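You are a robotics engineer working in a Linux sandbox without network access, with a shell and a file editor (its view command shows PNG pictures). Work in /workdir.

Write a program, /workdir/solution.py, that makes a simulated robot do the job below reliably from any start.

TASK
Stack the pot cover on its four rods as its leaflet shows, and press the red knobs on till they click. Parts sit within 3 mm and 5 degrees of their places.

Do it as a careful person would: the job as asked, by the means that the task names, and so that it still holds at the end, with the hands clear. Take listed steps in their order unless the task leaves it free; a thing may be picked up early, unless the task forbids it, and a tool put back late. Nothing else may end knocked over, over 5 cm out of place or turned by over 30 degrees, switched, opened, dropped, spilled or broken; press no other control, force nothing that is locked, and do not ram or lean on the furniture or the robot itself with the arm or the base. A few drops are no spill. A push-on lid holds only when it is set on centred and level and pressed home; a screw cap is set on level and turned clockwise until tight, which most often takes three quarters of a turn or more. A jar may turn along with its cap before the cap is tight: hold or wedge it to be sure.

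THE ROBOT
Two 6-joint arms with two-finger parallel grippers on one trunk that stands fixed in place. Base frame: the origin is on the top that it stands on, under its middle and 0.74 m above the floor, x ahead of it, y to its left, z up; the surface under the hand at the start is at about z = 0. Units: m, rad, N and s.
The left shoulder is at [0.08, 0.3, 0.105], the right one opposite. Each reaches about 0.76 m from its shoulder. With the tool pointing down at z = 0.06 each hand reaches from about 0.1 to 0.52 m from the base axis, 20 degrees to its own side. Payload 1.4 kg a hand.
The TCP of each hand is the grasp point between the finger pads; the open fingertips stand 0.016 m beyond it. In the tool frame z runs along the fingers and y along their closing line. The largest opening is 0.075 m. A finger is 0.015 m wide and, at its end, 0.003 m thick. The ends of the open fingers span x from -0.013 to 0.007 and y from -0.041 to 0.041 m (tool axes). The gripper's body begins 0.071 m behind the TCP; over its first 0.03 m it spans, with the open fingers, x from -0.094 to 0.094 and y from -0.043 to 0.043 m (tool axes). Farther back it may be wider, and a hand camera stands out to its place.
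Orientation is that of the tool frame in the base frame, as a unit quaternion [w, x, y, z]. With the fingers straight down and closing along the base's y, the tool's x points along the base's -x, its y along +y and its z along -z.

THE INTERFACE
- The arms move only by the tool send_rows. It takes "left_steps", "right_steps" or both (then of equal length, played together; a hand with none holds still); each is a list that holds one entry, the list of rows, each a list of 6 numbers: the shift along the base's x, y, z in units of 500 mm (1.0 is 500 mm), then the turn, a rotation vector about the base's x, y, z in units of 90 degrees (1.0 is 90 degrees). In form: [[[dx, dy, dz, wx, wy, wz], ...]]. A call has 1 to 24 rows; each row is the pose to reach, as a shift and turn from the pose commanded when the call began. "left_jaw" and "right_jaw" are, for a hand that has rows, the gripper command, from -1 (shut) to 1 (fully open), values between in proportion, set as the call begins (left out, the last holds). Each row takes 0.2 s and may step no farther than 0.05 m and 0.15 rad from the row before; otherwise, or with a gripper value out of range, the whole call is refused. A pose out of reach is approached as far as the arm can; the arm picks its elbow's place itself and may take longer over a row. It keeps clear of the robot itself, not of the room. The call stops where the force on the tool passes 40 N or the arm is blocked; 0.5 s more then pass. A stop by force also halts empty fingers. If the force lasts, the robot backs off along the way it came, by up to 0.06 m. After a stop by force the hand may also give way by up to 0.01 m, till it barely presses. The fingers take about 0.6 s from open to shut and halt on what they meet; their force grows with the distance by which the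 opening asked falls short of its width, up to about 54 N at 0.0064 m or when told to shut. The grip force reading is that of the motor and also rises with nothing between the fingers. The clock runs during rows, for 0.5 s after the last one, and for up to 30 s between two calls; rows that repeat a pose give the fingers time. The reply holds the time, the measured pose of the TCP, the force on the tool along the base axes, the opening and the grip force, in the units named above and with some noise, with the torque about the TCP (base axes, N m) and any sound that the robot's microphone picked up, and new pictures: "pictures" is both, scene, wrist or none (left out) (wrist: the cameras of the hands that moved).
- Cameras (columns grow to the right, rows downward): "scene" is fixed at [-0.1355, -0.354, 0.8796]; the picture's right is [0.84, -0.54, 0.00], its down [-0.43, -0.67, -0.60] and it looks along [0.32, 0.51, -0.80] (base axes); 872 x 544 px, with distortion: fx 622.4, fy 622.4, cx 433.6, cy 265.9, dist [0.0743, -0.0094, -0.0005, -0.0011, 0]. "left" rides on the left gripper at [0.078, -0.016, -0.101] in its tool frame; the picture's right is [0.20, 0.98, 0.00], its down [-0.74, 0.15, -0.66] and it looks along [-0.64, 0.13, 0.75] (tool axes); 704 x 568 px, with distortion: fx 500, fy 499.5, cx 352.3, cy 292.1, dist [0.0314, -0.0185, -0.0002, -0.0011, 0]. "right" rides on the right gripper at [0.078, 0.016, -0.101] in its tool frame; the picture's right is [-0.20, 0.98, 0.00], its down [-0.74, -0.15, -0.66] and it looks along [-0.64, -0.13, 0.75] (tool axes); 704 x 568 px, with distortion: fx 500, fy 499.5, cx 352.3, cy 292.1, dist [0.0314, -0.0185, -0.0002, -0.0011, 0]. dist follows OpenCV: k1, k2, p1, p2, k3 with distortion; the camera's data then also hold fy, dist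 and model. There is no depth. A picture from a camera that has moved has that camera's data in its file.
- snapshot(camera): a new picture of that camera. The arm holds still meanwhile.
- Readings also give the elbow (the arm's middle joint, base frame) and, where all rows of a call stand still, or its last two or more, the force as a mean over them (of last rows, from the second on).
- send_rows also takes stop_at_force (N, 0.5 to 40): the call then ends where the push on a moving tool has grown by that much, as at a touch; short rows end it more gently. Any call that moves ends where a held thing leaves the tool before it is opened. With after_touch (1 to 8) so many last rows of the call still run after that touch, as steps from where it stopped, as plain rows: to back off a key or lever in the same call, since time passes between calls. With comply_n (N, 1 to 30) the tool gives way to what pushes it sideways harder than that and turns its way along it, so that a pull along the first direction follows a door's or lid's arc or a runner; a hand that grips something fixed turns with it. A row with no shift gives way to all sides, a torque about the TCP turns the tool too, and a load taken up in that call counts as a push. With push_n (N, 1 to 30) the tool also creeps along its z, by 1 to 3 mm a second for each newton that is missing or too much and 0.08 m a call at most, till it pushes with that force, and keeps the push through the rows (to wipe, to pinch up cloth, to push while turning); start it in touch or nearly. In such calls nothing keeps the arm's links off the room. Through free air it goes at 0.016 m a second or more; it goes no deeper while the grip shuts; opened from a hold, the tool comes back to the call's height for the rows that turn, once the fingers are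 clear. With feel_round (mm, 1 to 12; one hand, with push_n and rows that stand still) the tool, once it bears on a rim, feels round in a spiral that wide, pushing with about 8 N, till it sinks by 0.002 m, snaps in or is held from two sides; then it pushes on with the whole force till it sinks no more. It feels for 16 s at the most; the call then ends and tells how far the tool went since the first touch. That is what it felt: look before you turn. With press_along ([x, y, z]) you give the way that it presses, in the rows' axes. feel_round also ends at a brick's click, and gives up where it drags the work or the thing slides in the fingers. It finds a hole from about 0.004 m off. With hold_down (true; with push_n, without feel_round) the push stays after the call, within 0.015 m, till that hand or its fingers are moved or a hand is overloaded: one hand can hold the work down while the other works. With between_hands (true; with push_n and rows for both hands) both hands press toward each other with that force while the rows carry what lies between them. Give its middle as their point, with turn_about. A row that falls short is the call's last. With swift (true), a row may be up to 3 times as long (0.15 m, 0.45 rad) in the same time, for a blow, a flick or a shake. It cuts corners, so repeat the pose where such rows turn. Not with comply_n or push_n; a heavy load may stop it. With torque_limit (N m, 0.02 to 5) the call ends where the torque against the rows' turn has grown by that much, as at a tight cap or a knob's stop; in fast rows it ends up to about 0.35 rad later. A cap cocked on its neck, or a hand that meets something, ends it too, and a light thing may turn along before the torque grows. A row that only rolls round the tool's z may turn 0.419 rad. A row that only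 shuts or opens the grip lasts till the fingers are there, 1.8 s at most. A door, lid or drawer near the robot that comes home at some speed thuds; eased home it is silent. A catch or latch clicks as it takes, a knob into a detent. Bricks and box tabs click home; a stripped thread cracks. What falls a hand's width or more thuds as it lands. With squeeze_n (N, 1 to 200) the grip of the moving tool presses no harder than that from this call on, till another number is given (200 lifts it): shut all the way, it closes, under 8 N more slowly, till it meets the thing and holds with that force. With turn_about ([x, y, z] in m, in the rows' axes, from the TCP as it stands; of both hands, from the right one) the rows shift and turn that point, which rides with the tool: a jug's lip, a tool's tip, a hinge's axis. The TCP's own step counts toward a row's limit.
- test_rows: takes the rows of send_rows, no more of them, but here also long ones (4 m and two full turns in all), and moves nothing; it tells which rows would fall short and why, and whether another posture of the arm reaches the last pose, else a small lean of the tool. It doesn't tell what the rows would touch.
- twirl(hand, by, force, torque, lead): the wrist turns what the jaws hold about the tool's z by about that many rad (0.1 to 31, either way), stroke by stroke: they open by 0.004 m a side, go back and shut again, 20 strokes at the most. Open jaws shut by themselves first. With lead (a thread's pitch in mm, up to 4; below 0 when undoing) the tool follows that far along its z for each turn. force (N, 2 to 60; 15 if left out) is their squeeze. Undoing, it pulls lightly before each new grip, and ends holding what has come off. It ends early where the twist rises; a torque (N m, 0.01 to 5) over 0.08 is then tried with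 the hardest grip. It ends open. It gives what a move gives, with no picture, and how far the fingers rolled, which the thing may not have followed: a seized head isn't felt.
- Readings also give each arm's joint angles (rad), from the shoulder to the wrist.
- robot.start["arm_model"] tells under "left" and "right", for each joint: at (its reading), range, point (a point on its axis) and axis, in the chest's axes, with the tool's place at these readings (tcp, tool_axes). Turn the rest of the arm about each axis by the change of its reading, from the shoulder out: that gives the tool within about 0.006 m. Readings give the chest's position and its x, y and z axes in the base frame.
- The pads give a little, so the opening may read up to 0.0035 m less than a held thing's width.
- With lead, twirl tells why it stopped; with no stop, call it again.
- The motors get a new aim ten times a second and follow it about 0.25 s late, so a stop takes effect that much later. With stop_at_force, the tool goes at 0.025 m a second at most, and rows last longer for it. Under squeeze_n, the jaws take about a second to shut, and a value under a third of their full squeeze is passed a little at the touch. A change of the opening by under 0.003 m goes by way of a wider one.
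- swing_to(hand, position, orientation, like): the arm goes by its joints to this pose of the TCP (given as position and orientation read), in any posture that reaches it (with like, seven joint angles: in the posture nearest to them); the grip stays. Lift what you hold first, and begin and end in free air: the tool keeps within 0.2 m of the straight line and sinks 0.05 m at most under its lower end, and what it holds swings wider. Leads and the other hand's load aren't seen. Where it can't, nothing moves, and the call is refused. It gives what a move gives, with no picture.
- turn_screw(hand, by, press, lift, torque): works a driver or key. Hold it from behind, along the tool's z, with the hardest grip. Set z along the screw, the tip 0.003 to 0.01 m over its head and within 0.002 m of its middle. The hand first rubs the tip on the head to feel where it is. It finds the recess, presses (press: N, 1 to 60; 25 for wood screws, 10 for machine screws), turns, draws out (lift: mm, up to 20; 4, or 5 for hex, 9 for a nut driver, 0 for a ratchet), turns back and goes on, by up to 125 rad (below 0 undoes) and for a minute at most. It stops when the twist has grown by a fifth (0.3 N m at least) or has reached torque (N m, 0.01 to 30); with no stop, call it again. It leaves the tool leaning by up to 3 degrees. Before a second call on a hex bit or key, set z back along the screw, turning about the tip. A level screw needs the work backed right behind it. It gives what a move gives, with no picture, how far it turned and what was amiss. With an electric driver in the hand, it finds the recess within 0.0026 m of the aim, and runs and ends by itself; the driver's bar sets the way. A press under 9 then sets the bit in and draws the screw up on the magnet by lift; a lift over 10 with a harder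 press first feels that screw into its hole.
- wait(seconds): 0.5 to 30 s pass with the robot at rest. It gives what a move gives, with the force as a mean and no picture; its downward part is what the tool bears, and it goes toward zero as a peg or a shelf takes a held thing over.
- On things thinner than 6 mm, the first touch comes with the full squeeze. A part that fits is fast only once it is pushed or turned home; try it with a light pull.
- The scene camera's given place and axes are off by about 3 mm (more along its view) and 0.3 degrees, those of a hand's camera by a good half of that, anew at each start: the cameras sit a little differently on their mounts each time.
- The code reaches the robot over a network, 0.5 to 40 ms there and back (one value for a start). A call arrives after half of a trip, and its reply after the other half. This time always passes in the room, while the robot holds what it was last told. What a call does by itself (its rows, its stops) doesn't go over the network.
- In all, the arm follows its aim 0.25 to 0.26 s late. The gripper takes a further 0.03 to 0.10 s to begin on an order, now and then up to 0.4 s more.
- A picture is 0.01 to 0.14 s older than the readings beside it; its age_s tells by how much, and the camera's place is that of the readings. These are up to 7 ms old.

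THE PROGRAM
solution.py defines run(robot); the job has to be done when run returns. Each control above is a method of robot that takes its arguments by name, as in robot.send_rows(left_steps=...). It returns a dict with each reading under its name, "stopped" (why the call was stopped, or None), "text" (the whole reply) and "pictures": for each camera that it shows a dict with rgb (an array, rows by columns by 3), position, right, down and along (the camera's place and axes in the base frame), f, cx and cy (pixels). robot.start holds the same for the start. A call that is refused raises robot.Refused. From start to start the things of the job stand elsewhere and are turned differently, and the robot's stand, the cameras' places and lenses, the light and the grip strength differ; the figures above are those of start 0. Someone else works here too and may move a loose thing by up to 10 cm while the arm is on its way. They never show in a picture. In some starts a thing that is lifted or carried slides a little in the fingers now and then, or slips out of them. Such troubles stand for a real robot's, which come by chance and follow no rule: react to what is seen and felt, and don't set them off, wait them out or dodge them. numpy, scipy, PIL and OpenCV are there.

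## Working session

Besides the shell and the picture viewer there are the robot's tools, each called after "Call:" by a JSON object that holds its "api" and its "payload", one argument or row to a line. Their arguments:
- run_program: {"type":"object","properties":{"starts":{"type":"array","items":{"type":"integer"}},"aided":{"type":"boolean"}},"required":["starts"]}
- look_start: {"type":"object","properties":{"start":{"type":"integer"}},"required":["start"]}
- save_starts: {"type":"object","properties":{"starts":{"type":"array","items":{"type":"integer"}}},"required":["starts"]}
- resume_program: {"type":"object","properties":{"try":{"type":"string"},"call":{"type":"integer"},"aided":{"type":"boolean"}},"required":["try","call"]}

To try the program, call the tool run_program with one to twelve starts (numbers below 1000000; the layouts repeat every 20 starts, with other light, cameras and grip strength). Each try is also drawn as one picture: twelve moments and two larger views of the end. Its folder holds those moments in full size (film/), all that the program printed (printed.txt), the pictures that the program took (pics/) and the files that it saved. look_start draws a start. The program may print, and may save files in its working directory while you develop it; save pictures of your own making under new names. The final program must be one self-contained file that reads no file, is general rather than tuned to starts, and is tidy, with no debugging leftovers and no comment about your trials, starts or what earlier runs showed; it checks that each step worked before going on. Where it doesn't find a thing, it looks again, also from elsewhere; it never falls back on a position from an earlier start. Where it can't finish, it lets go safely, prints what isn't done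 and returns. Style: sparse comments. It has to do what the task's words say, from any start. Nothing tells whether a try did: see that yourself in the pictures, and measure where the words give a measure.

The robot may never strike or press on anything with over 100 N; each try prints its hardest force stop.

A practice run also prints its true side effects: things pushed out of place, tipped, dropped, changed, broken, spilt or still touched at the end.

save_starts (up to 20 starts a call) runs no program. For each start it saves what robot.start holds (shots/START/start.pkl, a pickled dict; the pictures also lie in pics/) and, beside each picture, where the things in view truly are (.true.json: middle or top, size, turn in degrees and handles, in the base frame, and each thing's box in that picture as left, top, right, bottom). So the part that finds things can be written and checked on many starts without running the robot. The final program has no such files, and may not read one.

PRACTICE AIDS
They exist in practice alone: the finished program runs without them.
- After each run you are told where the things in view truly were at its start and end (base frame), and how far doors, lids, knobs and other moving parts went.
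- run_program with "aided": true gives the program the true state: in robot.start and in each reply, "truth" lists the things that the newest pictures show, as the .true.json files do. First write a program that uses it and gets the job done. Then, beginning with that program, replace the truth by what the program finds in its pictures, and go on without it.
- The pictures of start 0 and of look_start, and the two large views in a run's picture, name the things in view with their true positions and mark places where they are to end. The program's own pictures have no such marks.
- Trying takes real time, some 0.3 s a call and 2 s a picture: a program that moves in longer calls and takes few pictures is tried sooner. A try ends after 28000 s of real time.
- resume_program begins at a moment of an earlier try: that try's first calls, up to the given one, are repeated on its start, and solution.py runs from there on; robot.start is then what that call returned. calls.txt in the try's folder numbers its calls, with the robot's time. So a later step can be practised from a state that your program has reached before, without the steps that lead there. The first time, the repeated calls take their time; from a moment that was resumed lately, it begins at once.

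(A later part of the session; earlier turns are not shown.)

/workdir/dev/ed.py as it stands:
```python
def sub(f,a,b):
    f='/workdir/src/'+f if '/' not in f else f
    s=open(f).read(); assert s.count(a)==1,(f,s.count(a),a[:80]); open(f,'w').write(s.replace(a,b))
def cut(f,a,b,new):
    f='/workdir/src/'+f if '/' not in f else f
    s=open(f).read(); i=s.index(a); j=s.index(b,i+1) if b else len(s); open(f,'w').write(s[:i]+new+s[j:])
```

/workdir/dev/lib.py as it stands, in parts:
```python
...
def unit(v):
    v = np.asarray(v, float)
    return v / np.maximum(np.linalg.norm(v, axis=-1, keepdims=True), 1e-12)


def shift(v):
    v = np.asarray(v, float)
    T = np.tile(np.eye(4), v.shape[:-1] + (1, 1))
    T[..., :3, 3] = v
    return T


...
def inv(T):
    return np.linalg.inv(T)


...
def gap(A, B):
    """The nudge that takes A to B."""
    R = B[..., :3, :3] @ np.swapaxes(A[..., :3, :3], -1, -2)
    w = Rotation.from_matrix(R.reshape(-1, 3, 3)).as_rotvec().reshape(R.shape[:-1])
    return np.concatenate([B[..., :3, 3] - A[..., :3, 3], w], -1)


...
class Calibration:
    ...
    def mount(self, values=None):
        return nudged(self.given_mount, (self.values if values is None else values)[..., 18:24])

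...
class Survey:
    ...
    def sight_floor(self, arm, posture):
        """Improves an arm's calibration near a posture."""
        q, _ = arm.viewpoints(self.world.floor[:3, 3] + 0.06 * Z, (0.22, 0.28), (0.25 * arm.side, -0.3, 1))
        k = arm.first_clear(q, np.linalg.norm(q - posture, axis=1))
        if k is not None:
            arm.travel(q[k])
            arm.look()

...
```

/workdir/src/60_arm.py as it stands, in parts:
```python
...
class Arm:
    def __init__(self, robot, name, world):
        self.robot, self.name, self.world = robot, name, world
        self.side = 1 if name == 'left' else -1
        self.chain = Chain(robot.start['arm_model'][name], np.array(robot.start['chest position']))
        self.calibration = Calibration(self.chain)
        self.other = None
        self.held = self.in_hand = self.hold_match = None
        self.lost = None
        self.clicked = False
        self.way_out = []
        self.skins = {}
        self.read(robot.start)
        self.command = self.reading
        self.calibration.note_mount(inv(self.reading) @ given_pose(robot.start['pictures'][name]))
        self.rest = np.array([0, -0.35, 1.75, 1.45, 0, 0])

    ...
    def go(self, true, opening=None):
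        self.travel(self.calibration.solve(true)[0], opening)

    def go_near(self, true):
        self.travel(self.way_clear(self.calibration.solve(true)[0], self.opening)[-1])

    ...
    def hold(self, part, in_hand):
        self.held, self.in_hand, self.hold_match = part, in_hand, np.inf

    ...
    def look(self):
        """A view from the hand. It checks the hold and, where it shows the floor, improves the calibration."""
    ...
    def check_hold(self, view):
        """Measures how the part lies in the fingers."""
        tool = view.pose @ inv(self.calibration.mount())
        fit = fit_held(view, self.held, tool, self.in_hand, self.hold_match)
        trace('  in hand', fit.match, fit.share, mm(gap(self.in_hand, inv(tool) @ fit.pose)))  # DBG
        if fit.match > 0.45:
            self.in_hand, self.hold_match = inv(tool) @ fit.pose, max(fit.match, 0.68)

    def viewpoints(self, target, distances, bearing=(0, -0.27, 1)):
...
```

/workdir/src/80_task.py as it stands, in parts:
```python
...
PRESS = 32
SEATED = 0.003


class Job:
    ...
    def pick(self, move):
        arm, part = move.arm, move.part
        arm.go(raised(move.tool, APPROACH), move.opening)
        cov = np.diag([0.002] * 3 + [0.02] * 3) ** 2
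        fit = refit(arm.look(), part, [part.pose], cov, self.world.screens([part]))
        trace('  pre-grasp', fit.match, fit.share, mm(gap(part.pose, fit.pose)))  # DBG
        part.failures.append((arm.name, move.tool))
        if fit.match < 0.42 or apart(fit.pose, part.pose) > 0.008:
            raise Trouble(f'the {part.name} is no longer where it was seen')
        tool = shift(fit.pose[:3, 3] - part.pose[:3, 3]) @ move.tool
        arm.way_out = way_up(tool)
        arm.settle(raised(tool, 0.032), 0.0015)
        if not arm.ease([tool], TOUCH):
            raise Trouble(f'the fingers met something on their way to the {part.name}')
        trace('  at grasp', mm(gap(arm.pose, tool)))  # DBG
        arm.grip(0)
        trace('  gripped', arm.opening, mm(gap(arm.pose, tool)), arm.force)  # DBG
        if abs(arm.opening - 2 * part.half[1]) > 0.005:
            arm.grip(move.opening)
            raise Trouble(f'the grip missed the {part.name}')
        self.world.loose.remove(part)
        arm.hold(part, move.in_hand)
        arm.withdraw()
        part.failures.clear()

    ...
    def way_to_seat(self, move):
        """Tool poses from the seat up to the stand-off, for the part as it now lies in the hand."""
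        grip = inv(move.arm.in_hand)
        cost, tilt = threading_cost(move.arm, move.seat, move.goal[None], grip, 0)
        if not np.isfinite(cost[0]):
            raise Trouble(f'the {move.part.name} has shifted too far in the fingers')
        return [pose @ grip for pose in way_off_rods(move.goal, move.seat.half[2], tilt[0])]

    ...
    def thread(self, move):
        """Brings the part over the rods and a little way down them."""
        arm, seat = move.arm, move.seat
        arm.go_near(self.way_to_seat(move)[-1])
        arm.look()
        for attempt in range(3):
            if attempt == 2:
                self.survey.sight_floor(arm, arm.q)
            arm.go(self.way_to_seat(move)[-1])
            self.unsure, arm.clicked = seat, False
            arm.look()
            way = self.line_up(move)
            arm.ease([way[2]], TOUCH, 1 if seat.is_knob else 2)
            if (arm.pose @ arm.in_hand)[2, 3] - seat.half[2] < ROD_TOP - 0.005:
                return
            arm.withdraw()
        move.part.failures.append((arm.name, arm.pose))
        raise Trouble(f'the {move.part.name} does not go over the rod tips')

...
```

```bash
cd /workdir/dev && cat > e2.py <<'E'
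from ed import *
sub('60_arm.py',"self.held = self.in_hand = self.hold_match = None","self.held = self.in_hand = self.as_gripped = self.hold_match = None")
sub('60_arm.py',"self.held, self.in_hand, self.hold_match = part, in_hand, np.inf","self.held, self.in_hand, self.as_gripped, self.hold_match = part, in_hand, in_hand, np.inf")
sub('60_arm.py',"""        if fit.match > 0.45:
            self.in_hand, self.hold_match = inv(tool) @ fit.pose, max(fit.match, 0.68)
""","""        if fit.match < 0.45:
            return
        self.in_hand, self.hold_match = inv(tool) @ fit.pose, max(fit.match, 0.68)
        if self.held.is_knob:
            # A knob's size tells its distance poorly, so the grip is trusted unless the knob visibly moved.
            ray = unit(gap(self.calibration.mount(), self.in_hand)[:3])
            back = gap(self.in_hand, self.as_gripped)[:3]
            doubt = max(0.001, 0.6 * np.linalg.norm(np.cross(back, ray)))
            self.in_hand = shift(ray * (back @ ray) / (1 + (doubt / 0.002) ** 2)) @ self.in_hand
""")
sub('80_task.py',"""        self.world.loose.remove(part)
        arm.hold(part, move.in_hand)
""","""        self.world.loose.remove(part)
        arm.hold(part, shift((inv(arm.pose) @ tool)[:3, 3] * [1, 0, 1]) @ move.in_hand)
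""")
sub('80_task.py',"SEATED = 0.003\n","SEATED = 0.003\nPROBES = 0.0028 * np.array([[0, 0], [1, 0], [-1, 0], [0, 0], [0, 1], [0, -1]])\n")
cut('80_task.py','        """Brings the part over the rods and a little','            arm.go(self.way_to_seat(move)[-1])','''        """Brings the part over the rods and a little way down them. If it lands on their tips, it tries beside."""
        arm, seat, goal = move.arm, move.seat, move.goal
        arm.go_near(self.way_to_seat(move)[-1])
        ahead = unit(gap(arm.look().pose, arm.pose)[:3] * [1, 1, 0])
        for attempt, offset in enumerate(PROBES @ [ahead, np.cross(Z, ahead)]):
            move.goal = shift(offset) @ goal
            if attempt and not offset.any():
                self.survey.sight_floor(arm, arm.q)
''')
E
python3 e2.py && python3 build.py; cd ..; grep -v "settle\|at grasp\|gripped\|in hand\|ease\|look .* True\|found \(red\|yellow\)" runs/011_start45/trace.txt | cut -c1-140 | head -120
```

```text
[1 t=0] floor [ 0.3181 -0.103   0.    ] [277]
[4 t=5]     found white [158.8  72.2  14. ] yaw 93 tilt 90 m 0.80 s 0.58 new
[20 t=56]     found white [159.3  71.9  14.1] yaw 93 tilt 90 m 0.81 s 0.94 [ 0.4 -0.3  0. ]
[25 t=73] search [0.48 0.24 0.03]
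[28 t=82]   look 8 left False 0 [0. 0. 0. 0. 0. 0.]
[28 t=82]     found blue [447.2 241.1  26.9] yaw 152 tilt 0 m 0.86 s 1.17 new
[28 t=82] search [ 0.18 -0.36  0.03]
[30 t=87]     found blue [ 169.3 -331.4   20.2] yaw 101 tilt 28 m 0.87 s 0.98 new
[30 t=87] search [0.21 0.27 0.03]
[33 t=98]   look 10 right False 0 [0. 0. 0. 0. 0. 0.]
[33 t=98] search [0.36 0.3  0.03]
[36 t=109]   look 11 left False 0 [0. 0. 0. 0. 0. 0.]
[36 t=109] plan ('left', 'yellow [399.6 121.7  27.2] yaw -0 tilt 0 m 0.83 s 0.41', 'seat', 'lean', 24, array([-0.3,  0. , 13.2]), 1.0, array
[38 t=117]   look 12 left False 0 [0. 0. 0. 0. 0. 0.]
[38 t=117]     found blue [450.6 241.5  29. ] yaw 151 tilt 5 m 0.66 s 0.37 [3.4 0.4 2.1]
[38 t=117] plan ('left', 'yellow [399.2 122.4  27.3] yaw -0 tilt 0 m 0.90 s 1.72', 'seat', 'lean', 24, array([-0.3,  0. , 13.2]), 0.3, array
[40 t=121]   look 13 left False 0 [0. 0. 0. 0. 0. 0.]
[40 t=121]   pre-grasp 0.9505 0.44 [-0.2 -0.2  1.   1.9 -3.1  1. ]
[58 t=147]   on rods 0.9471 0.2876 1.0 [ 0.5 -0.   0.8 -9.6  2.6 -0.2]
[58 t=147] plan ('right', 'yellow [ 315.3 -216.3   26.8] yaw 0 tilt 0 m 0.81 s 1.08', 'seat', 'lean', 24, array([-0.3,  0. , 13.2]), 1.8, ar
[61 t=155] plan ('right', 'yellow [ 314.8 -215.7   26.8] yaw -0 tilt 0 m 0.87 s 1.96', 'seat', 'lean', 24, array([-0.3,  0. , 13.2]), 0.7, a
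[63 t=160]   pre-grasp 0.8604 0.4868 [-0.2  0.1  0.6 -1.  -1.9  1.7]
[80 t=186]   on rods 0.8259 0.2961 1.0 [-0.4 -0.1  0.4  3.7 -2.3  4.2]
[80 t=186] plan ('left', 'blue [447.2 241.1  26.9] yaw 152 tilt 0 m 0.86 s 1.17', 'seat', 'lean', 31, array([-4.,  0.,  5.]), 0.7, array([31
[83 t=195]   look 24 left False 0 [0. 0. 0. 0. 0. 0.]
[83 t=195]     found blue [448.  241.6  26.9] yaw 152 tilt 0 m 0.86 s 1.64 [0.8 0.4 0.1]
[83 t=195] plan ('left', 'blue [448.  241.6  26.9] yaw 152 tilt 0 m 0.86 s 1.64', 'seat', 'lean', 31, array([-4.,  0.,  5.]), 0.0, array([31
[85 t=199]   look 25 left False 0 [0. 0. 0. 0. 0. 0.]
[85 t=199]   pre-grasp 0.8941 0.3772 [ 0.2  0.1  1.7  1.2 -0.9 -0.3]
[93 t=214]   look 27 left False 0 [0. 0. 0. 0. 0. 0.]
[95 t=221]   look 28 left False 0 [0. 0. 0. 0. 0. 0.]
[102 t=235]   on rods 0.8474 0.3072 1.0 [ 0.2 -0.5 -0.3 11.2 -5.4 -1.2]
[102 t=235] plan ('right', 'blue [ 169.3 -331.4   20.2] yaw 101 tilt 28 m 0.87 s 0.98', 'seat', 'lean', 0, array([11.,  0.,  5.]), 6.3, arra
[105 t=241]   look 30 right False 0 [0. 0. 0. 0. 0. 0.]
[105 t=241]   forget blue [ 169.3 -331.4   20.2] yaw 101 tilt 28 m 0.87 s 0.50
[105 t=241] TROUBLE the blue slat is not where it was seen
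[107 t=244] search [ 0.15 -0.33  0.03]
[109 t=250]     found blue [ 169.7 -331.2   19.7] yaw 101 tilt 28 m 0.84 s 1.20 new
[109 t=250] plan ('right', 'blue [ 169.7 -331.2   19.7] yaw 101 tilt 28 m 0.84 s 1.20', 'seat', 'lean', 0, array([11.,  0.,  5.]), 6.3, arra
[112 t=260]   look 33 right False 0 [0. 0. 0. 0. 0. 0.]
[112 t=260]     found blue [ 167.8 -330.2   19.4] yaw 101 tilt 24 m 0.74 s 1.20 [-1.9  1.  -0.4]
[112 t=260] plan ('right', 'blue [ 167.8 -330.2   19.4] yaw 101 tilt 24 m 0.74 s 1.20', 'seat', 'lean', 0, array([11.,  0.,  5.]), 5.6, arra
[114 t=264]   look 34 right False 0 [0. 0. 0. 0. 0. 0.]
[114 t=264]   pre-grasp 0.545 0.5526 [ 1.3 -0.1  1.6  3.8 -6.5 -0.6]
[116 t=267]    stopped: stopped in row 4 (right hand): the force on the tool changed by as much as was asked; the commanded pose now lies on
[125 t=281]   look 37 right False 0 [0. 0. 0. 0. 0. 0.]
[131 t=290]   on rods 0.8849 0.4966 1.0 [ 0.3  0.1  0.9  3.7 -5.3 -5.2]
[131 t=290] plan ('right', 'white [159.3  71.9  14.1] yaw 93 tilt 90 m 0.81 s 0.94', 'relay', 'lean', 8, array([-2.7,  0. , 13.9]), 0.7, arr
[133 t=296]     found white [159.3  72.3  13.8] yaw 93 tilt 90 m 0.88 s 1.86 [-0.   0.4 -0.3]
[133 t=296] plan ('right', 'white [159.3  72.3  13.8] yaw 93 tilt 90 m 0.88 s 1.86', 'relay', 'lean', 8, array([-2.7,  0. , 13.9]), 0.6, arr
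[135 t=302]   look 40 right False 0 [0. 0. 0. 0. 0. 0.]
[135 t=302]   pre-grasp 0.7747 0.584 [ 0.6 -0.   1.   7.9 -5.5 -0.2]
[141 t=312]   look 41 right False 0 [0. 0. 0. 0. 0. 0.]
[145 t=318] plan ('left', 'white [310. 210.  27.] yaw 150 tilt 0 m 0.88 s 0.40', 'seat', 'lean', 31, array([-4.,  0.,  5.]), 0.5, array([ 25
[149 t=330]     found white [307.  193.2  26.8] yaw 153 tilt 0 m 0.93 s 1.79 [ -3.  -16.8  -0.2]
[149 t=330] plan ('left', 'white [307.  193.2  26.8] yaw 153 tilt 0 m 0.93 s 1.79', 'seat', 'lean', 31, array([-4.,  0.,  5.]), -0.2, array(
[151 t=334]   pre-grasp 0.8884 0.4192 [-0.   0.2  0.9  6.6  0.4 -1.1]
[168 t=356]   on rods 0.9604 0.3311 1.0 [-0.1  0.3  0.7  5.3 -7.2  4.3]
[170 t=360] search [ 0.12 -0.42  0.03]
[170 t=360] search [ 0.15 -0.51  0.03]
[172 t=366]   look 49 right False 0 [0. 0. 0. 0. 0. 0.]
[172 t=366] search [0.39 0.12 0.03]
[175 t=374] search [ 0.09 -0.3   0.03]
[177 t=380]   look 51 left False 0 [0. 0. 0. 0. 0. 0.]
[177 t=380] TROUBLE no white slat was found
[179 t=386] search [0.15 0.33 0.03]
[181 t=393]   look 53 right False 0 [0. 0. 0. 0. 0. 0.]
[181 t=393] search [ 0.24 -0.51  0.03]
[184 t=400]   look 54 right False 0 [0. 0. 0. 0. 0. 0.]
[184 t=400] search [0.48 0.21 0.03]
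[187 t=410]   look 55 left False 0 [0. 0. 0. 0. 0. 0.]
[187 t=410] search [ 0.3  -0.21  0.03]
[190 t=419] TROUBLE no white slat was found
[192 t=423] search [ 0.12 -0.39  0.03]
[194 t=429]   look 58 left False 0 [0. 0. 0. 0. 0. 0.]
[194 t=429] search [0.15 0.21 0.03]
[197 t=439]   look 59 right False 0.2 [0. 0. 0. 0. 0. 0.]
[197 t=439] search [0.3  0.24 0.03]
[199 t=442]   look 60 right False 0.19 [0. 0. 0. 0. 0. 0.]
[199 t=442] search [ 0.3  -0.57  0.03]
[201 t=448]   look 61 right False 0 [0. 0. 0. 0. 0. 0.]
[201 t=448] TROUBLE no white slat was found
[203 t=453] search [ 0.09 -0.27  0.03]
[205 t=460] search [ 0.09 -0.06  0.03]
[207 t=463] search [ 0.48 -0.06  0.03]
[210 t=470]   look 65 right False 0.36 [0. 0. 0. 0. 0. 0.]
[210 t=470] search [ 0.33 -0.45  0.03]
[212 t=474]   look 66 right False 0 [0. 0. 0. 0. 0. 0.]
[212 t=474] TROUBLE no white slat was found
[214 t=478] search [ 0.12 -0.45  0.03]
[214 t=478] search [0.48 0.12 0.03]
[216 t=483]   look 68 right False 0.12 [0. 0. 0. 0. 0. 0.]
[216 t=483] search [ 0.51 -0.18  0.03]
[218 t=487] search [0.15 0.33 0.03]
[220 t=492]   look 70 right False 0 [0. 0. 0. 0. 0. 0.]
[220 t=492] TROUBLE no white slat was found
[222 t=498] search [ 0.06 -0.36  0.03]
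[222 t=498] search [0.42 0.24 0.03]
[224 t=504] search [ 0.15 -0.33  0.03]
[227 t=515]   look 73 left False 0 [0. 0. 0. 0. 0. 0.]
[227 t=515] search [0.09 0.   0.03]
[230 t=523] TROUBLE no white slat was found
[232 t=528] search [ 0.06 -0.45  0.03]
[232 t=528] search [0.18 0.36 0.03]
[234 t=534]   look 76 right False 0 [0. 0. 0. 0. 0. 0.]
[234 t=534] search [ 0.33 -0.45  0.03]
[236 t=541]   look 77 right False 0 [0. 0. 0. 0. 0. 0.]
[236 t=541]     found white [ 454.5 -447.9   26.9] yaw 31 tilt 0 m 0.87 s 0.39 new
[236 t=541] plan ('right', 'white [ 454.5 -447.9   26.9] yaw 31 tilt 0 m 0.87 s 0.39', 'seat', 'lean', 24, array([-4.,  0.,  5.]), 0.7, arra
[238 t=548]   look 78 right False 0 [0. 0. 0. 0. 0. 0.]
[238 t=548]     found white [ 453.4 -447.1   27. ] yaw 29 tilt 0 m 0.94 s 1.88 [-1.1  0.8  0.1]
[238 t=548] plan ('right', 'white [ 453.4 -447.1   27. ] yaw 29 tilt 0 m 0.94 s 1.88', 'seat', 'lean', 24, array([-4.,  0.,  5.]), -0.1, arr
[240 t=551]   look 79 right False 0 [0. 0. 0. 0. 0. 0.]
[240 t=551]   pre-grasp 0.808 0.4491 [ 0.3 -0.2  0.3 -0.8  0.  -1.1]
[246 t=561]   look 80 right False 0 [0. 0. 0. 0. 0. 0.]
[257 t=576]   on rods 0.7973 0.3947 1.0 [ 0.9 -0.2  0.7 -6.4  0.  -1. ]
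[257 t=576] plan ('right', 'red [ 321.6 -455.2   25.4] yaw 0 tilt 0 m 0.86 s 1.18', 'seat', 'lean', 20, array([-3.4,  0. ,  5.7]), 0.2, arra
[259 t=582]   look 84 right False 0 [0. 0. 0. 0. 0. 0.]
[259 t=582] plan ('right', 'red [ 320.7 -455.2   25.4] yaw 0 tilt 0 m 0.84 s 2.34', 'seat', 'lean', 20, array([-3.4,  0. ,  5.7]), 0.2, arra
[261 t=585]   look 85 right False 0 [0. 0. 0. 0. 0. 0.]
```

```bash
cd /workdir && ls && wc -l src/* && cat src/75_survey.py
```

```text
dev
pics
runs
shots
solution.py
src
start0
    37 src/00_head.py
    98 src/10_geom.py
   135 src/20_kin.py
   190 src/30_view.py
   121 src/40_floor.py
   379 src/45_parts.py
   120 src/50_world.py
   345 src/60_arm.py
   277 src/70_plan.py
   213 src/75_survey.py
   282 src/80_task.py
  2197 total
# ---------------------------------------------------------------- keeping track of the parts

SCENE_DOUBT = np.diag([0.0016] * 3 + [0.002] * 3) ** 2


class Survey:
    """Keeps the loose parts up to date and knows where a missing one may still lie."""

    def __init__(self, robot, world, arms):
        self.robot, self.world, self.arms = robot, world, arms
        self.scene_pose = None
        self.refuted = []
        self.tried = []
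        self.plan = Plan(0.03, (0.03, -0.69), (0.58, 0.7))
        self.spots = np.dstack([self.plan.xy, np.full(self.plan.xy.shape[:2], 0.03)]).reshape(-1, 3)
        self.unseen = np.ones(len(self.spots))

    def scene(self):
        picture = self.robot.snapshot(camera='scene')['pictures']['scene']
        return View(picture, self.scene_pose, SCENE_DOUBT, [solid for arm in self.arms for solid in arm.solids()])

    def find_cover(self):
        """Finds the floor in the scene, or else from a hand, and takes a first look at the parts."""
        world, views = self.world, [self.scene()]
        found = [find_floor(views[0])]
        for arm, heading in itertools.product(self.arms, (-0.6, 0.0)):
            if max(evidence for evidence, _ in found) < 15:
                arm.travel(np.array([arm.side * heading, -0.6, 1.3, 1.4, 0, 0]), OPEN)
                views.append(self.scene())
                found += [find_floor(views[-1]), find_floor(arm.picture())]
        evidence, floor = max(found, key=lambda f: f[0])
        trace('floor', floor[:3, 3], [round(e) for e, _ in found])  # DBG
        if evidence <= 0:
            raise Trouble('the floor of the cover was not found')
        world.floor = floor
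        for arm in self.arms:
            arm.choose_rest()
            arm.park()
        views.append(self.scene())
        world.floor = max([(evidence, floor), find_floor(views[-1])], key=lambda f: f[0])[1]
        for view in views:
            if locate_camera(view, floor, 10 * view.cov):
                self.scene_pose = view.pose
        off_board = np.maximum(world.board().distance(self.spots) - 0.08, 0)
        self.unseen = np.exp(-off_board / 0.04) * world.open_to_parts(self.spots[:, :2])
        for view in views:
            balance(view, world)
            self.take_in(view)

    def calibrate(self, arm):
        """Looks at the floor from postures that differ as much as possible."""
        visited = []
        while len(arm.calibration.sights) < 4 and len(visited) < 9:
            q, _ = arm.viewpoints(self.world.floor[:3, 3] + 0.05 * Z, (0.26, 0.36))
            q = q[(arm.chain.pose(q)[:, 2, 3] > 0.14) & (np.abs(q[:, 5]) < 1.7)]
            novelty = [np.linalg.norm((q - v) * [2, 2, 2, 1.5, 1.5, 0.7], axis=1) for v in visited]
            k = arm.first_clear(q, 0.2 * arm.effort(q) - np.min(novelty or [0], 0))
            if k is None:
                break
            visited.append(q[k])
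            arm.travel(q[k], OPEN)
            self.take_in(arm.look())

    def known(self, kind):
        return [part for part in self.world.loose if part.kind == kind]

    def missing(self, kind):
        """How many parts of a kind should be lying about."""
        return len(self.world.free_seats(kind)) - sum(arm.held.kind == kind for arm in self.arms if arm.held)

    def suspect(self, point, radius=0.12):
        self.unseen += np.exp(-0.5 * np.sum((self.spots - point)[:, :2] ** 2, 1) / radius ** 2)

    def forget(self, part):
        trace('  forget', brief(part))  # DBG
        self.world.loose.remove(part)
        self.suspect(part.pose[:3, 3])

    def take_in(self, view):
        """Updates the loose parts by a view, and gives those that it showed."""
        world, shown, added = self.world, [], []
        for found in find_parts(view, world, filter(self.missing, LAYERS)):
            same = [part for part in self.known(found.kind) if part not in shown
                    and part.box().distance(found.pose[:3, 3]) < 0.008 / min(part.sharpness, found.sharpness, 1)]
            part = min(same, key=lambda p: apart(p.pose, found.pose), default=None)
            trace('    found', brief(found), 'new' if part is None else mm(found.pose[:3, 3] - part.pose[:3, 3]))  # DBG
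            if part is None:
                refuted = sum(other.kind == found.kind and apart(other.pose, found.pose) < 0.01 for other in self.refuted)
                if refuted > found.certain + (found.sharpness > 1):
                    continue
                part = found
                world.loose.append(part)
                added.append(part)
            elif found.sharpness > 0.7 * part.sharpness:
                part.pose, part.match, part.sharpness = found.pose, found.match, found.sharpness
            part.certain |= found.certain
            shown.append(part)
        for part in list(world.loose):
            share, colour = part.colour_share(view, world.screens([part]))
            if part not in shown and share > 0.7 and colour < 0.15:
                self.forget(part)
        for kind in LAYERS:
            def trust(part):
                moved = [apart(part.pose, new.pose) for new in added if new.kind == kind and part not in shown]
                return part.certain, min(moved + [0.13]), part.match + 0.1 * min(part.sharpness, 2)

            for part in sorted(self.known(kind), key=trust, reverse=True)[self.missing(kind):]:
                self.forget(part)
        pixels = view.focal[0] / np.linalg.norm(self.spots - view.eye, axis=1) / 1000
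        covered = view.shows(self.spots, world.screens(), 0.02) & view.frames(self.spots, 40)
        self.unseen *= 1 - covered * np.minimum(0.6 + 0.2 * pixels, 0.92)
        for kind in ('yellow', 'blue', 'red'):
            if len(self.known(kind)) < self.missing(kind):
                self.unseen += 0.3 * self.unexplained(view, kind)
        return [part for part in shown if part in world.loose]

    def unexplained(self, view, kind):
        """The spots that show a kind's colour though nothing known is there."""
        uv = view.project(self.spots)
        bare = view.frames(self.spots) & ~hidden_by(self.world.screens(), view.eye, view.at_height(uv, 0), 0.01)
        return bare & self.world.open_to_parts(self.spots[:, :2]) & (likeness(sample(view.colours, uv), kind) > 0.9)

    def overview(self):
        for arm in self.arms:
            arm.park()
        view = self.scene()
        balance(view, self.world)
        keep_view(view, self.world, 'scene')  # DBG
        self.take_in(view)

    def view_cost(self, arm, cameras, target):
        """Counts against camera poses with something in the way, and those near one already tried."""
        screens = self.world.screens(self.world.loose) + [box.corners() for box in arm.other.at_rest() + arm.at_rest()[:1]]
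        tried = sum(np.exp(-(apart(cameras, camera) / 0.08) ** 2) for camera in self.tried)
        return 3 * hidden_by(screens, target, cameras[:, :3, 3], 0.008) + tried

    def search(self):
        """Looks from a hand at the place where a missing part is likeliest."""
        mass = ndimage.gaussian_filter(self.unseen.reshape(self.plan.xy.shape[:2]), 1.5, mode='constant')
        target = self.spots[(mass.ravel() * self.unseen).argmax()]
        self.unseen *= 1 - 0.5 * np.exp(-np.sum((self.spots - target) ** 2, 1) / 0.08 ** 2)
        trace('search', target)  # DBG
        options = []
        for arm in self.arms:
            q, cameras = arm.viewpoints(target, (0.3, 0.38))
            if len(q):
                cost = 0.3 * arm.effort(q) + 2 * cameras[:, 2, 2] + self.view_cost(arm, cameras, target)
                k = arm.first_clear(q, cost)
                if k is not None:
                    options.append((cost[k], arm, q[k], cameras[k]))
        if options:
            _, arm, q, camera = min(options, key=lambda option: option[0])
            self.tried.append(camera)
            arm.travel(q, OPEN)
            self.take_in(arm.look())

    def take_stock(self):
        for _ in range(4):
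            if any(len(self.known(kind)) < self.missing(kind) for kind in LAYERS):
                self.search()

    def find(self, kind):
        for look in [self.overview] + [self.search] * 4:
            if not self.known(kind):
                look()
        if not self.known(kind):
            self.refuted.clear()
            raise Trouble(f'no {Part(kind, None).name} was found')

    def close_view(self, arm, part, posture=None):
        """Looks between the fingers if the arm can, else from farther off and past their tips."""
        target = part.pose[:3, 3]
        near = (0.19, 0.24, 0.29) if part.is_knob else (0.24, 0.29)
        for distances, bearings in ((near, [(0, -0.15, 1)]), (near + (0.35, 0.42), [(x, -0.3, 1) for x in (-0.3, 0, 0.3)])):
            q, cameras = map(np.concatenate, zip(*(arm.viewpoints(target, distances, b) for b in bearings)))
            cost = 0.3 * arm.effort(q) if posture is None else np.linalg.norm(q - posture, axis=1)
            k = arm.first_clear(q, cost + self.view_cost(arm, cameras, target) + 4 * apart(cameras, part.pose), 0.018)
            if k is not None:
                arm.travel(q[k], OPEN)
                return arm.look()
        if posture is None:
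            raise Trouble(f'the {part.name} cannot be seen from close by')
        return self.close_view(arm.other, part)

    def inspect(self, arm, part, posture):
        """Measures a loose part from close by, in about the given posture."""
        part.sharpness = min(part.sharpness, 0.5)
        view = self.close_view(arm, part, posture)
        if part not in self.take_in(view):
            self.refuted.append(part)
            self.tried.append(view.pose)
            if part in self.world.loose:
                self.forget(part)
            raise Trouble(f'the {part.name} is not where it was seen')

    def sight_floor(self, arm, posture):
        """Improves an arm's calibration near a posture."""
        q, _ = arm.viewpoints(self.world.floor[:3, 3] + 0.06 * Z, (0.22, 0.28), (0.25 * arm.side, -0.3, 1))
        k = arm.first_clear(q, np.linalg.norm(q - posture, axis=1))
        if k is not None:
            arm.travel(q[k])
            arm.look()

    def on_rods(self, view, seat):
        """The pose of the part that the view shows on the rods over a seat, or None."""
        solids = self.world.screens(self.world.loose)
        cov = np.diag([0.001, 0.001, 0.003, 0.03, 0.03, 0.01]) ** 2
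        heights = np.arange(0, ROD_TOP + seat.half[2] - seat.pose[2, 3], 0.007)
        fit = refit(view, seat, shift(heights[:, None] * Z) @ seat.pose, cov, solids)
        colour = Part(seat.kind, fit.pose).colour_share(view, solids)[1]
        aside = np.linalg.norm(gap(seat.pose, fit.pose)[:2])
        trace('  on rods', fit.match, fit.share, colour, mm(gap(seat.pose, fit.pose)))  # DBG
        return fit.pose if fit.match > 0.42 and colour > 0.5 and aside < 0.004 else None
```

```bash
cd /workdir && cat src/80_task.py
```

```text
# ---------------------------------------------------------------- the job

MAX_STEPS = 60
MAX_STEPS_PER_PART = 14
MAX_SECONDS = 1500
TOUCH = 12
PRESS = 32
SEATED = 0.003
PROBES = 0.0028 * np.array([[0, 0], [1, 0], [-1, 0], [0, 0], [0, 1], [0, -1]])


class Job:
    def __init__(self, robot):
        self.world = World()
        self.arms = left, right = [Arm(robot, name, self.world) for name in ('left', 'right')]
        left.other, right.other = right, left
        self.survey = Survey(robot, self.world, self.arms)
        self.busy = None
        self.unsure = None

    def choose(self, kind):
        """The next move, for a part that the same arm has just seen from close by."""
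        world, seats = self.world, self.world.free_seats(kind)
        parts, fresh = self.survey.known(kind), None
        for _ in range(6):
            move = plan_rescue(world, self.arms, kind) or plan_move(world, self.arms, parts, seats, self.busy)
            if move is None and fresh:
                parts = self.survey.known(kind)
                move = (plan_move(world, self.arms, parts, seats, self.busy)
                        or plan_clearing(world, self.arms, parts + seats))
                if move is None:
                    break
            trace('plan', move and (move.arm.name, brief(move.part), 'seat' if move.seat else 'relay', 'lean', round(np.arctan2(move.in_hand[2, 0], move.in_hand[0, 0] * -1) / DEG), mm(move.in_hand[:3, 3]), round(float(move.cost), 1), mm(move.goal[:3, 3])))  # DBG
            if move is None:
                part = min(parts, key=lambda p: p.sharpness)
                arm, posture = self.arms[int(part.pose[1, 3] < 0)], None
            elif (move.arm, move.part) == fresh:
                return move
            else:
                arm, part = move.arm, move.part
                posture = arm.calibration.solve(raised(move.tool, APPROACH))[0]
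            self.survey.inspect(arm, part, posture)
            self.busy, fresh = arm, (arm, part)
            parts = [part] if part.kind == kind else self.survey.known(kind)
        raise Trouble(f'no way was found to bring a {seats[0].name} to its place')

    def pick(self, move):
        arm, part = move.arm, move.part
        arm.go(raised(move.tool, APPROACH), move.opening)
        cov = np.diag([0.002] * 3 + [0.02] * 3) ** 2
        fit = refit(arm.look(), part, [part.pose], cov, self.world.screens([part]))
        trace('  pre-grasp', fit.match, fit.share, mm(gap(part.pose, fit.pose)))  # DBG
        part.failures.append((arm.name, move.tool))
        if fit.match < 0.42 or apart(fit.pose, part.pose) > 0.008:
            raise Trouble(f'the {part.name} is no longer where it was seen')
        tool = shift(fit.pose[:3, 3] - part.pose[:3, 3]) @ move.tool
        arm.way_out = way_up(tool)
        arm.settle(raised(tool, 0.032), 0.0015)
        if not arm.ease([tool], TOUCH):
            raise Trouble(f'the fingers met something on their way to the {part.name}')
        trace('  at grasp', mm(gap(arm.pose, tool)))  # DBG
        arm.grip(0)
        trace('  gripped', arm.opening, mm(gap(arm.pose, tool)), arm.force)  # DBG
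        if abs(arm.opening - 2 * part.half[1]) > 0.005:
            arm.grip(move.opening)
            raise Trouble(f'the grip missed the {part.name}')
        self.world.loose.remove(part)
        arm.hold(part, shift((inv(arm.pose) @ tool)[:3, 3] * [1, 0, 1]) @ move.in_hand)
        arm.withdraw()
        part.failures.clear()

    def plan_held(self, arm, kind):
        """A move for the part as it now lies in the hand."""
        part, seats = arm.held, self.world.free_seats(kind)
        hold = Move(0, arm, part, arm.in_hand)
        upright = abs(arm.in_hand[2, 2]) > 0.5
        firm = arm.in_hand[2, 3] < (0.014 if part.is_knob else 0.026)
        if part.kind == kind and upright and firm and not part.failures:
            spins = GRIPS[part.is_knob].spins
            goals = np.concatenate([seat.pose @ spins for seat in seats])
            cost = threading_cost(arm, seats[0], goals, inv(arm.in_hand), 0.5)[0]
            if np.isfinite(cost.min()):
                return dataclasses.replace(hold, goal=goals[cost.argmin()], seat=seats[cost.argmin() // len(spins)])
        seatings = {a: seat_options(a, seats) for a in self.arms if part.kind == kind}
        move = relay(self.world, [hold], seatings, upright) or relay(self.world, [hold], seatings, not upright)
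        if move is None:
            raise Trouble(f'no place was found to lay the {part.name} down')
        return move

    def way_to_seat(self, move):
        """Tool poses from the seat up to the stand-off, for the part as it now lies in the hand."""
        grip = inv(move.arm.in_hand)
        cost, tilt = threading_cost(move.arm, move.seat, move.goal[None], grip, 0)
        if not np.isfinite(cost[0]):
            raise Trouble(f'the {move.part.name} has shifted too far in the fingers')
        return [pose @ grip for pose in way_off_rods(move.goal, move.seat.half[2], tilt[0])]

    def line_up(self, move):
        """Holds the part just over the rod tips, until a look confirms its place."""
        arm = move.arm
        for _ in range(3):
            arm.glide(self.way_to_seat(move)[-2])
            arm.look()
            way = self.way_to_seat(move)
            if apart(arm.pose, way[-2]) < 0.005:
                break
        arm.settle(way[-2], 0.0006)
        arm.way_out = way
        return way

    def thread(self, move):
        """Brings the part over the rods and a little way down them. If it lands on their tips, it tries beside."""
        arm, seat, goal = move.arm, move.seat, move.goal
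        arm.go_near(self.way_to_seat(move)[-1])
        ahead = unit(gap(arm.look().pose, arm.pose)[:3] * [1, 1, 0])
        for attempt, offset in enumerate(PROBES @ [ahead, np.cross(Z, ahead)]):
            move.goal = shift(offset) @ goal
            if attempt and not offset.any():
                self.survey.sight_floor(arm, arm.q)
            arm.go(self.way_to_seat(move)[-1])
            self.unsure, arm.clicked = seat, False
            arm.look()
            way = self.line_up(move)
            arm.ease([way[2]], TOUCH, 1 if seat.is_knob else 2)
            if (arm.pose @ arm.in_hand)[2, 3] - seat.half[2] < ROD_TOP - 0.005:
                return
            arm.withdraw()
        move.part.failures.append((arm.name, arm.pose))
        raise Trouble(f'the {move.part.name} does not go over the rod tips')

    def bring_home(self, move):
        """Takes a threaded slat down to its seat, or presses a knob until it clicks. True if that was felt."""
        arm = move.arm
        for depth in (0.005, 0.010, 0.016, 0.024):
            home = move.goal @ inv(arm.in_hand)
            if move.seat.is_knob:
                if not arm.clicked:
                    arm.ease([shift(-depth * Z) @ home], PRESS, 1)
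                if arm.clicked:
                    arm.settle(home, 0.002)
                    return True
            elif arm.ease([home], TOUCH + 3):
                return True
            arm.look()
            home = move.goal @ inv(arm.in_hand)
            arm.settle(shift((arm.pose[2, 3] - home[2, 3] + 0.002) * Z) @ home, 0.001)
        return False

    def seat(self, move):
        """Brings a threaded part home, lets go and looks at it."""
        arm, seat = move.arm, move.seat
        felt = self.bring_home(move)
        arm.release(RELEASE)
        arm.withdraw()
        pose = self.survey.on_rods(arm.look(), seat)
        if not felt or (pose is not None and apart(pose, seat.pose) > SEATED):
            raise Trouble(f'the {seat.name} does not seem to be home')
        self.world.stacked.append(seat)
        self.unsure = None

    def regrip(self, seat, pose):
        """Takes hold of a part that sits on its rods short of home."""
        options = [(cost, arm, grip, goal) for arm in self.arms
                   for cost, goal, _, grip in zip(*seat_options(arm, [seat]), GRIPS[seat.is_knob].poses)]
        cost, arm, grip, goal = min(options, key=lambda option: option[0])
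        move = Move(cost, arm, Part(seat.kind, pose), inv(grip), goal=goal, seat=seat)
        self.busy, arm.in_hand, arm.clicked = arm, move.in_hand, False
        way = self.way_to_seat(move)
        tool = shift((pose[2, 3] - goal[2, 3]) * Z) @ way[0]
        arm.go(shift(max(tool[2, 3] + 0.032 - way[-1][2, 3], 0) * Z) @ way[-1], RELEASE)
        arm.way_out = way
        if not arm.ease([tool], TOUCH):
            raise Trouble(f'the fingers met something on their way to the {seat.name}')
        arm.grip(0)
        arm.hold(move.part, move.in_hand)
        arm.look()
        return move

    def lay_down(self, move):
        arm, part = move.arm, move.part
        arm.go(raised(move.goal @ inv(arm.in_hand), APPROACH))
        self.survey.take_in(arm.look())
        tool = move.goal @ inv(arm.in_hand)
        if clearance(carry(move.goal[None], part.skin), 0, self.world.parts()) < -0.001 or not np.isfinite(
                access_cost(arm, way_up(tool[None]), 0.033, spare=0)):
            raise Trouble(f'the place for the {part.name} does not suit any more')
        arm.way_out = way_up(tool)
        arm.glide(raised(tool, 0.028))
        arm.ease([shift(-0.001 * Z) @ tool], TOUCH)
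        if arm.pose[2, 3] - tool[2, 3] > 0.008:
            raise Trouble(f'the {part.name} met something on its way down')
        arm.release(RELEASE - 0.004 * (abs(tool[2, 1]) > 0.5))
        part.pose, part.sharpness = move.goal, 0.4
        if part.tilt() < 0.7:
            part.pose = rested(self.world, levelled(part), part.skin)
        self.world.loose.append(part)
        arm.withdraw()

    def resolve(self):
        """Finds out where a part is that left the hand over its rods, and brings it home if it is on them."""
        arm, seat = self.busy, self.unsure
        for _ in range(2):
            view = self.survey.close_view(arm, seat, arm.q)
            pose = self.survey.on_rods(view, seat)
            if pose is not None:
                break
            self.survey.tried.append(view.pose)
        else:
            self.unsure = None
            return
        self.world.loose = [part for part in self.world.loose if apart(part.pose, pose) > 0.02]
        if apart(pose, seat.pose) < SEATED and (arm.clicked or not seat.is_knob):
            self.world.stacked.append(seat)
            self.unsure = None
        else:
            self.seat(self.regrip(seat, pose))

    def step(self, kind):
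        holder = next((arm for arm in self.arms if arm.held), None)
        if holder is not None:
            holder.look()
            move = self.plan_held(holder, kind)
        elif self.unsure is not None:
            self.resolve()
            return
        else:
            self.survey.find(kind)
            move = self.choose(kind)
            self.pick(move)
        self.unsure = None
        if move.seat is None:
            self.lay_down(move)
        else:
            self.thread(move)
            self.seat(move)

    def attempt(self, action, *arguments):
        try:
            action(*arguments)
        except Trouble as trouble:
            print(f'Trouble: {trouble}.')
            trace('TROUBLE', trouble)  # DBG
            for arm in self.arms:
                arm.recover()
                if arm.lost is not None:
                    self.survey.suspect(arm.lost)
                    arm.lost = None
            return False
        return True

    def work(self):
        world = self.world
        if not any(self.attempt(self.survey.find_cover) for _ in range(3)):
            return
        for arm in self.arms:
            any(self.attempt(self.survey.calibrate, arm) for _ in range(3))
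        self.attempt(self.survey.take_stock)
        counts = []
        for _ in range(MAX_STEPS):
            kind = next(filter(world.free_seats, LAYERS), None)
            counts.append(len(world.stacked))
            if kind is None or counts.count(counts[-1]) > MAX_STEPS_PER_PART or self.arms[0].time > MAX_SECONDS:
                break
            self.attempt(self.step, kind)

    def finish(self):
        for arm in self.arms:
            if arm.held is not None:
                arm.held.failures.append((arm.name, arm.pose))
                any(self.attempt(self.step, arm.held.kind) or arm.held is None for _ in range(3))
            any(self.attempt(arm.park) for _ in range(2))


def run(robot):
    job = Job(robot)
    job.work()
    job.finish()
    if job.world.floor is None:
        print('Not done: the floor of the cover was not found.')
        return
    left_out = [seat.name for kind in LAYERS for seat in job.world.free_seats(kind)]
    print('Not done: still to be put on: ' + ', '.join(left_out) + '.' if left_out else 'The pot cover is stacked.')
```

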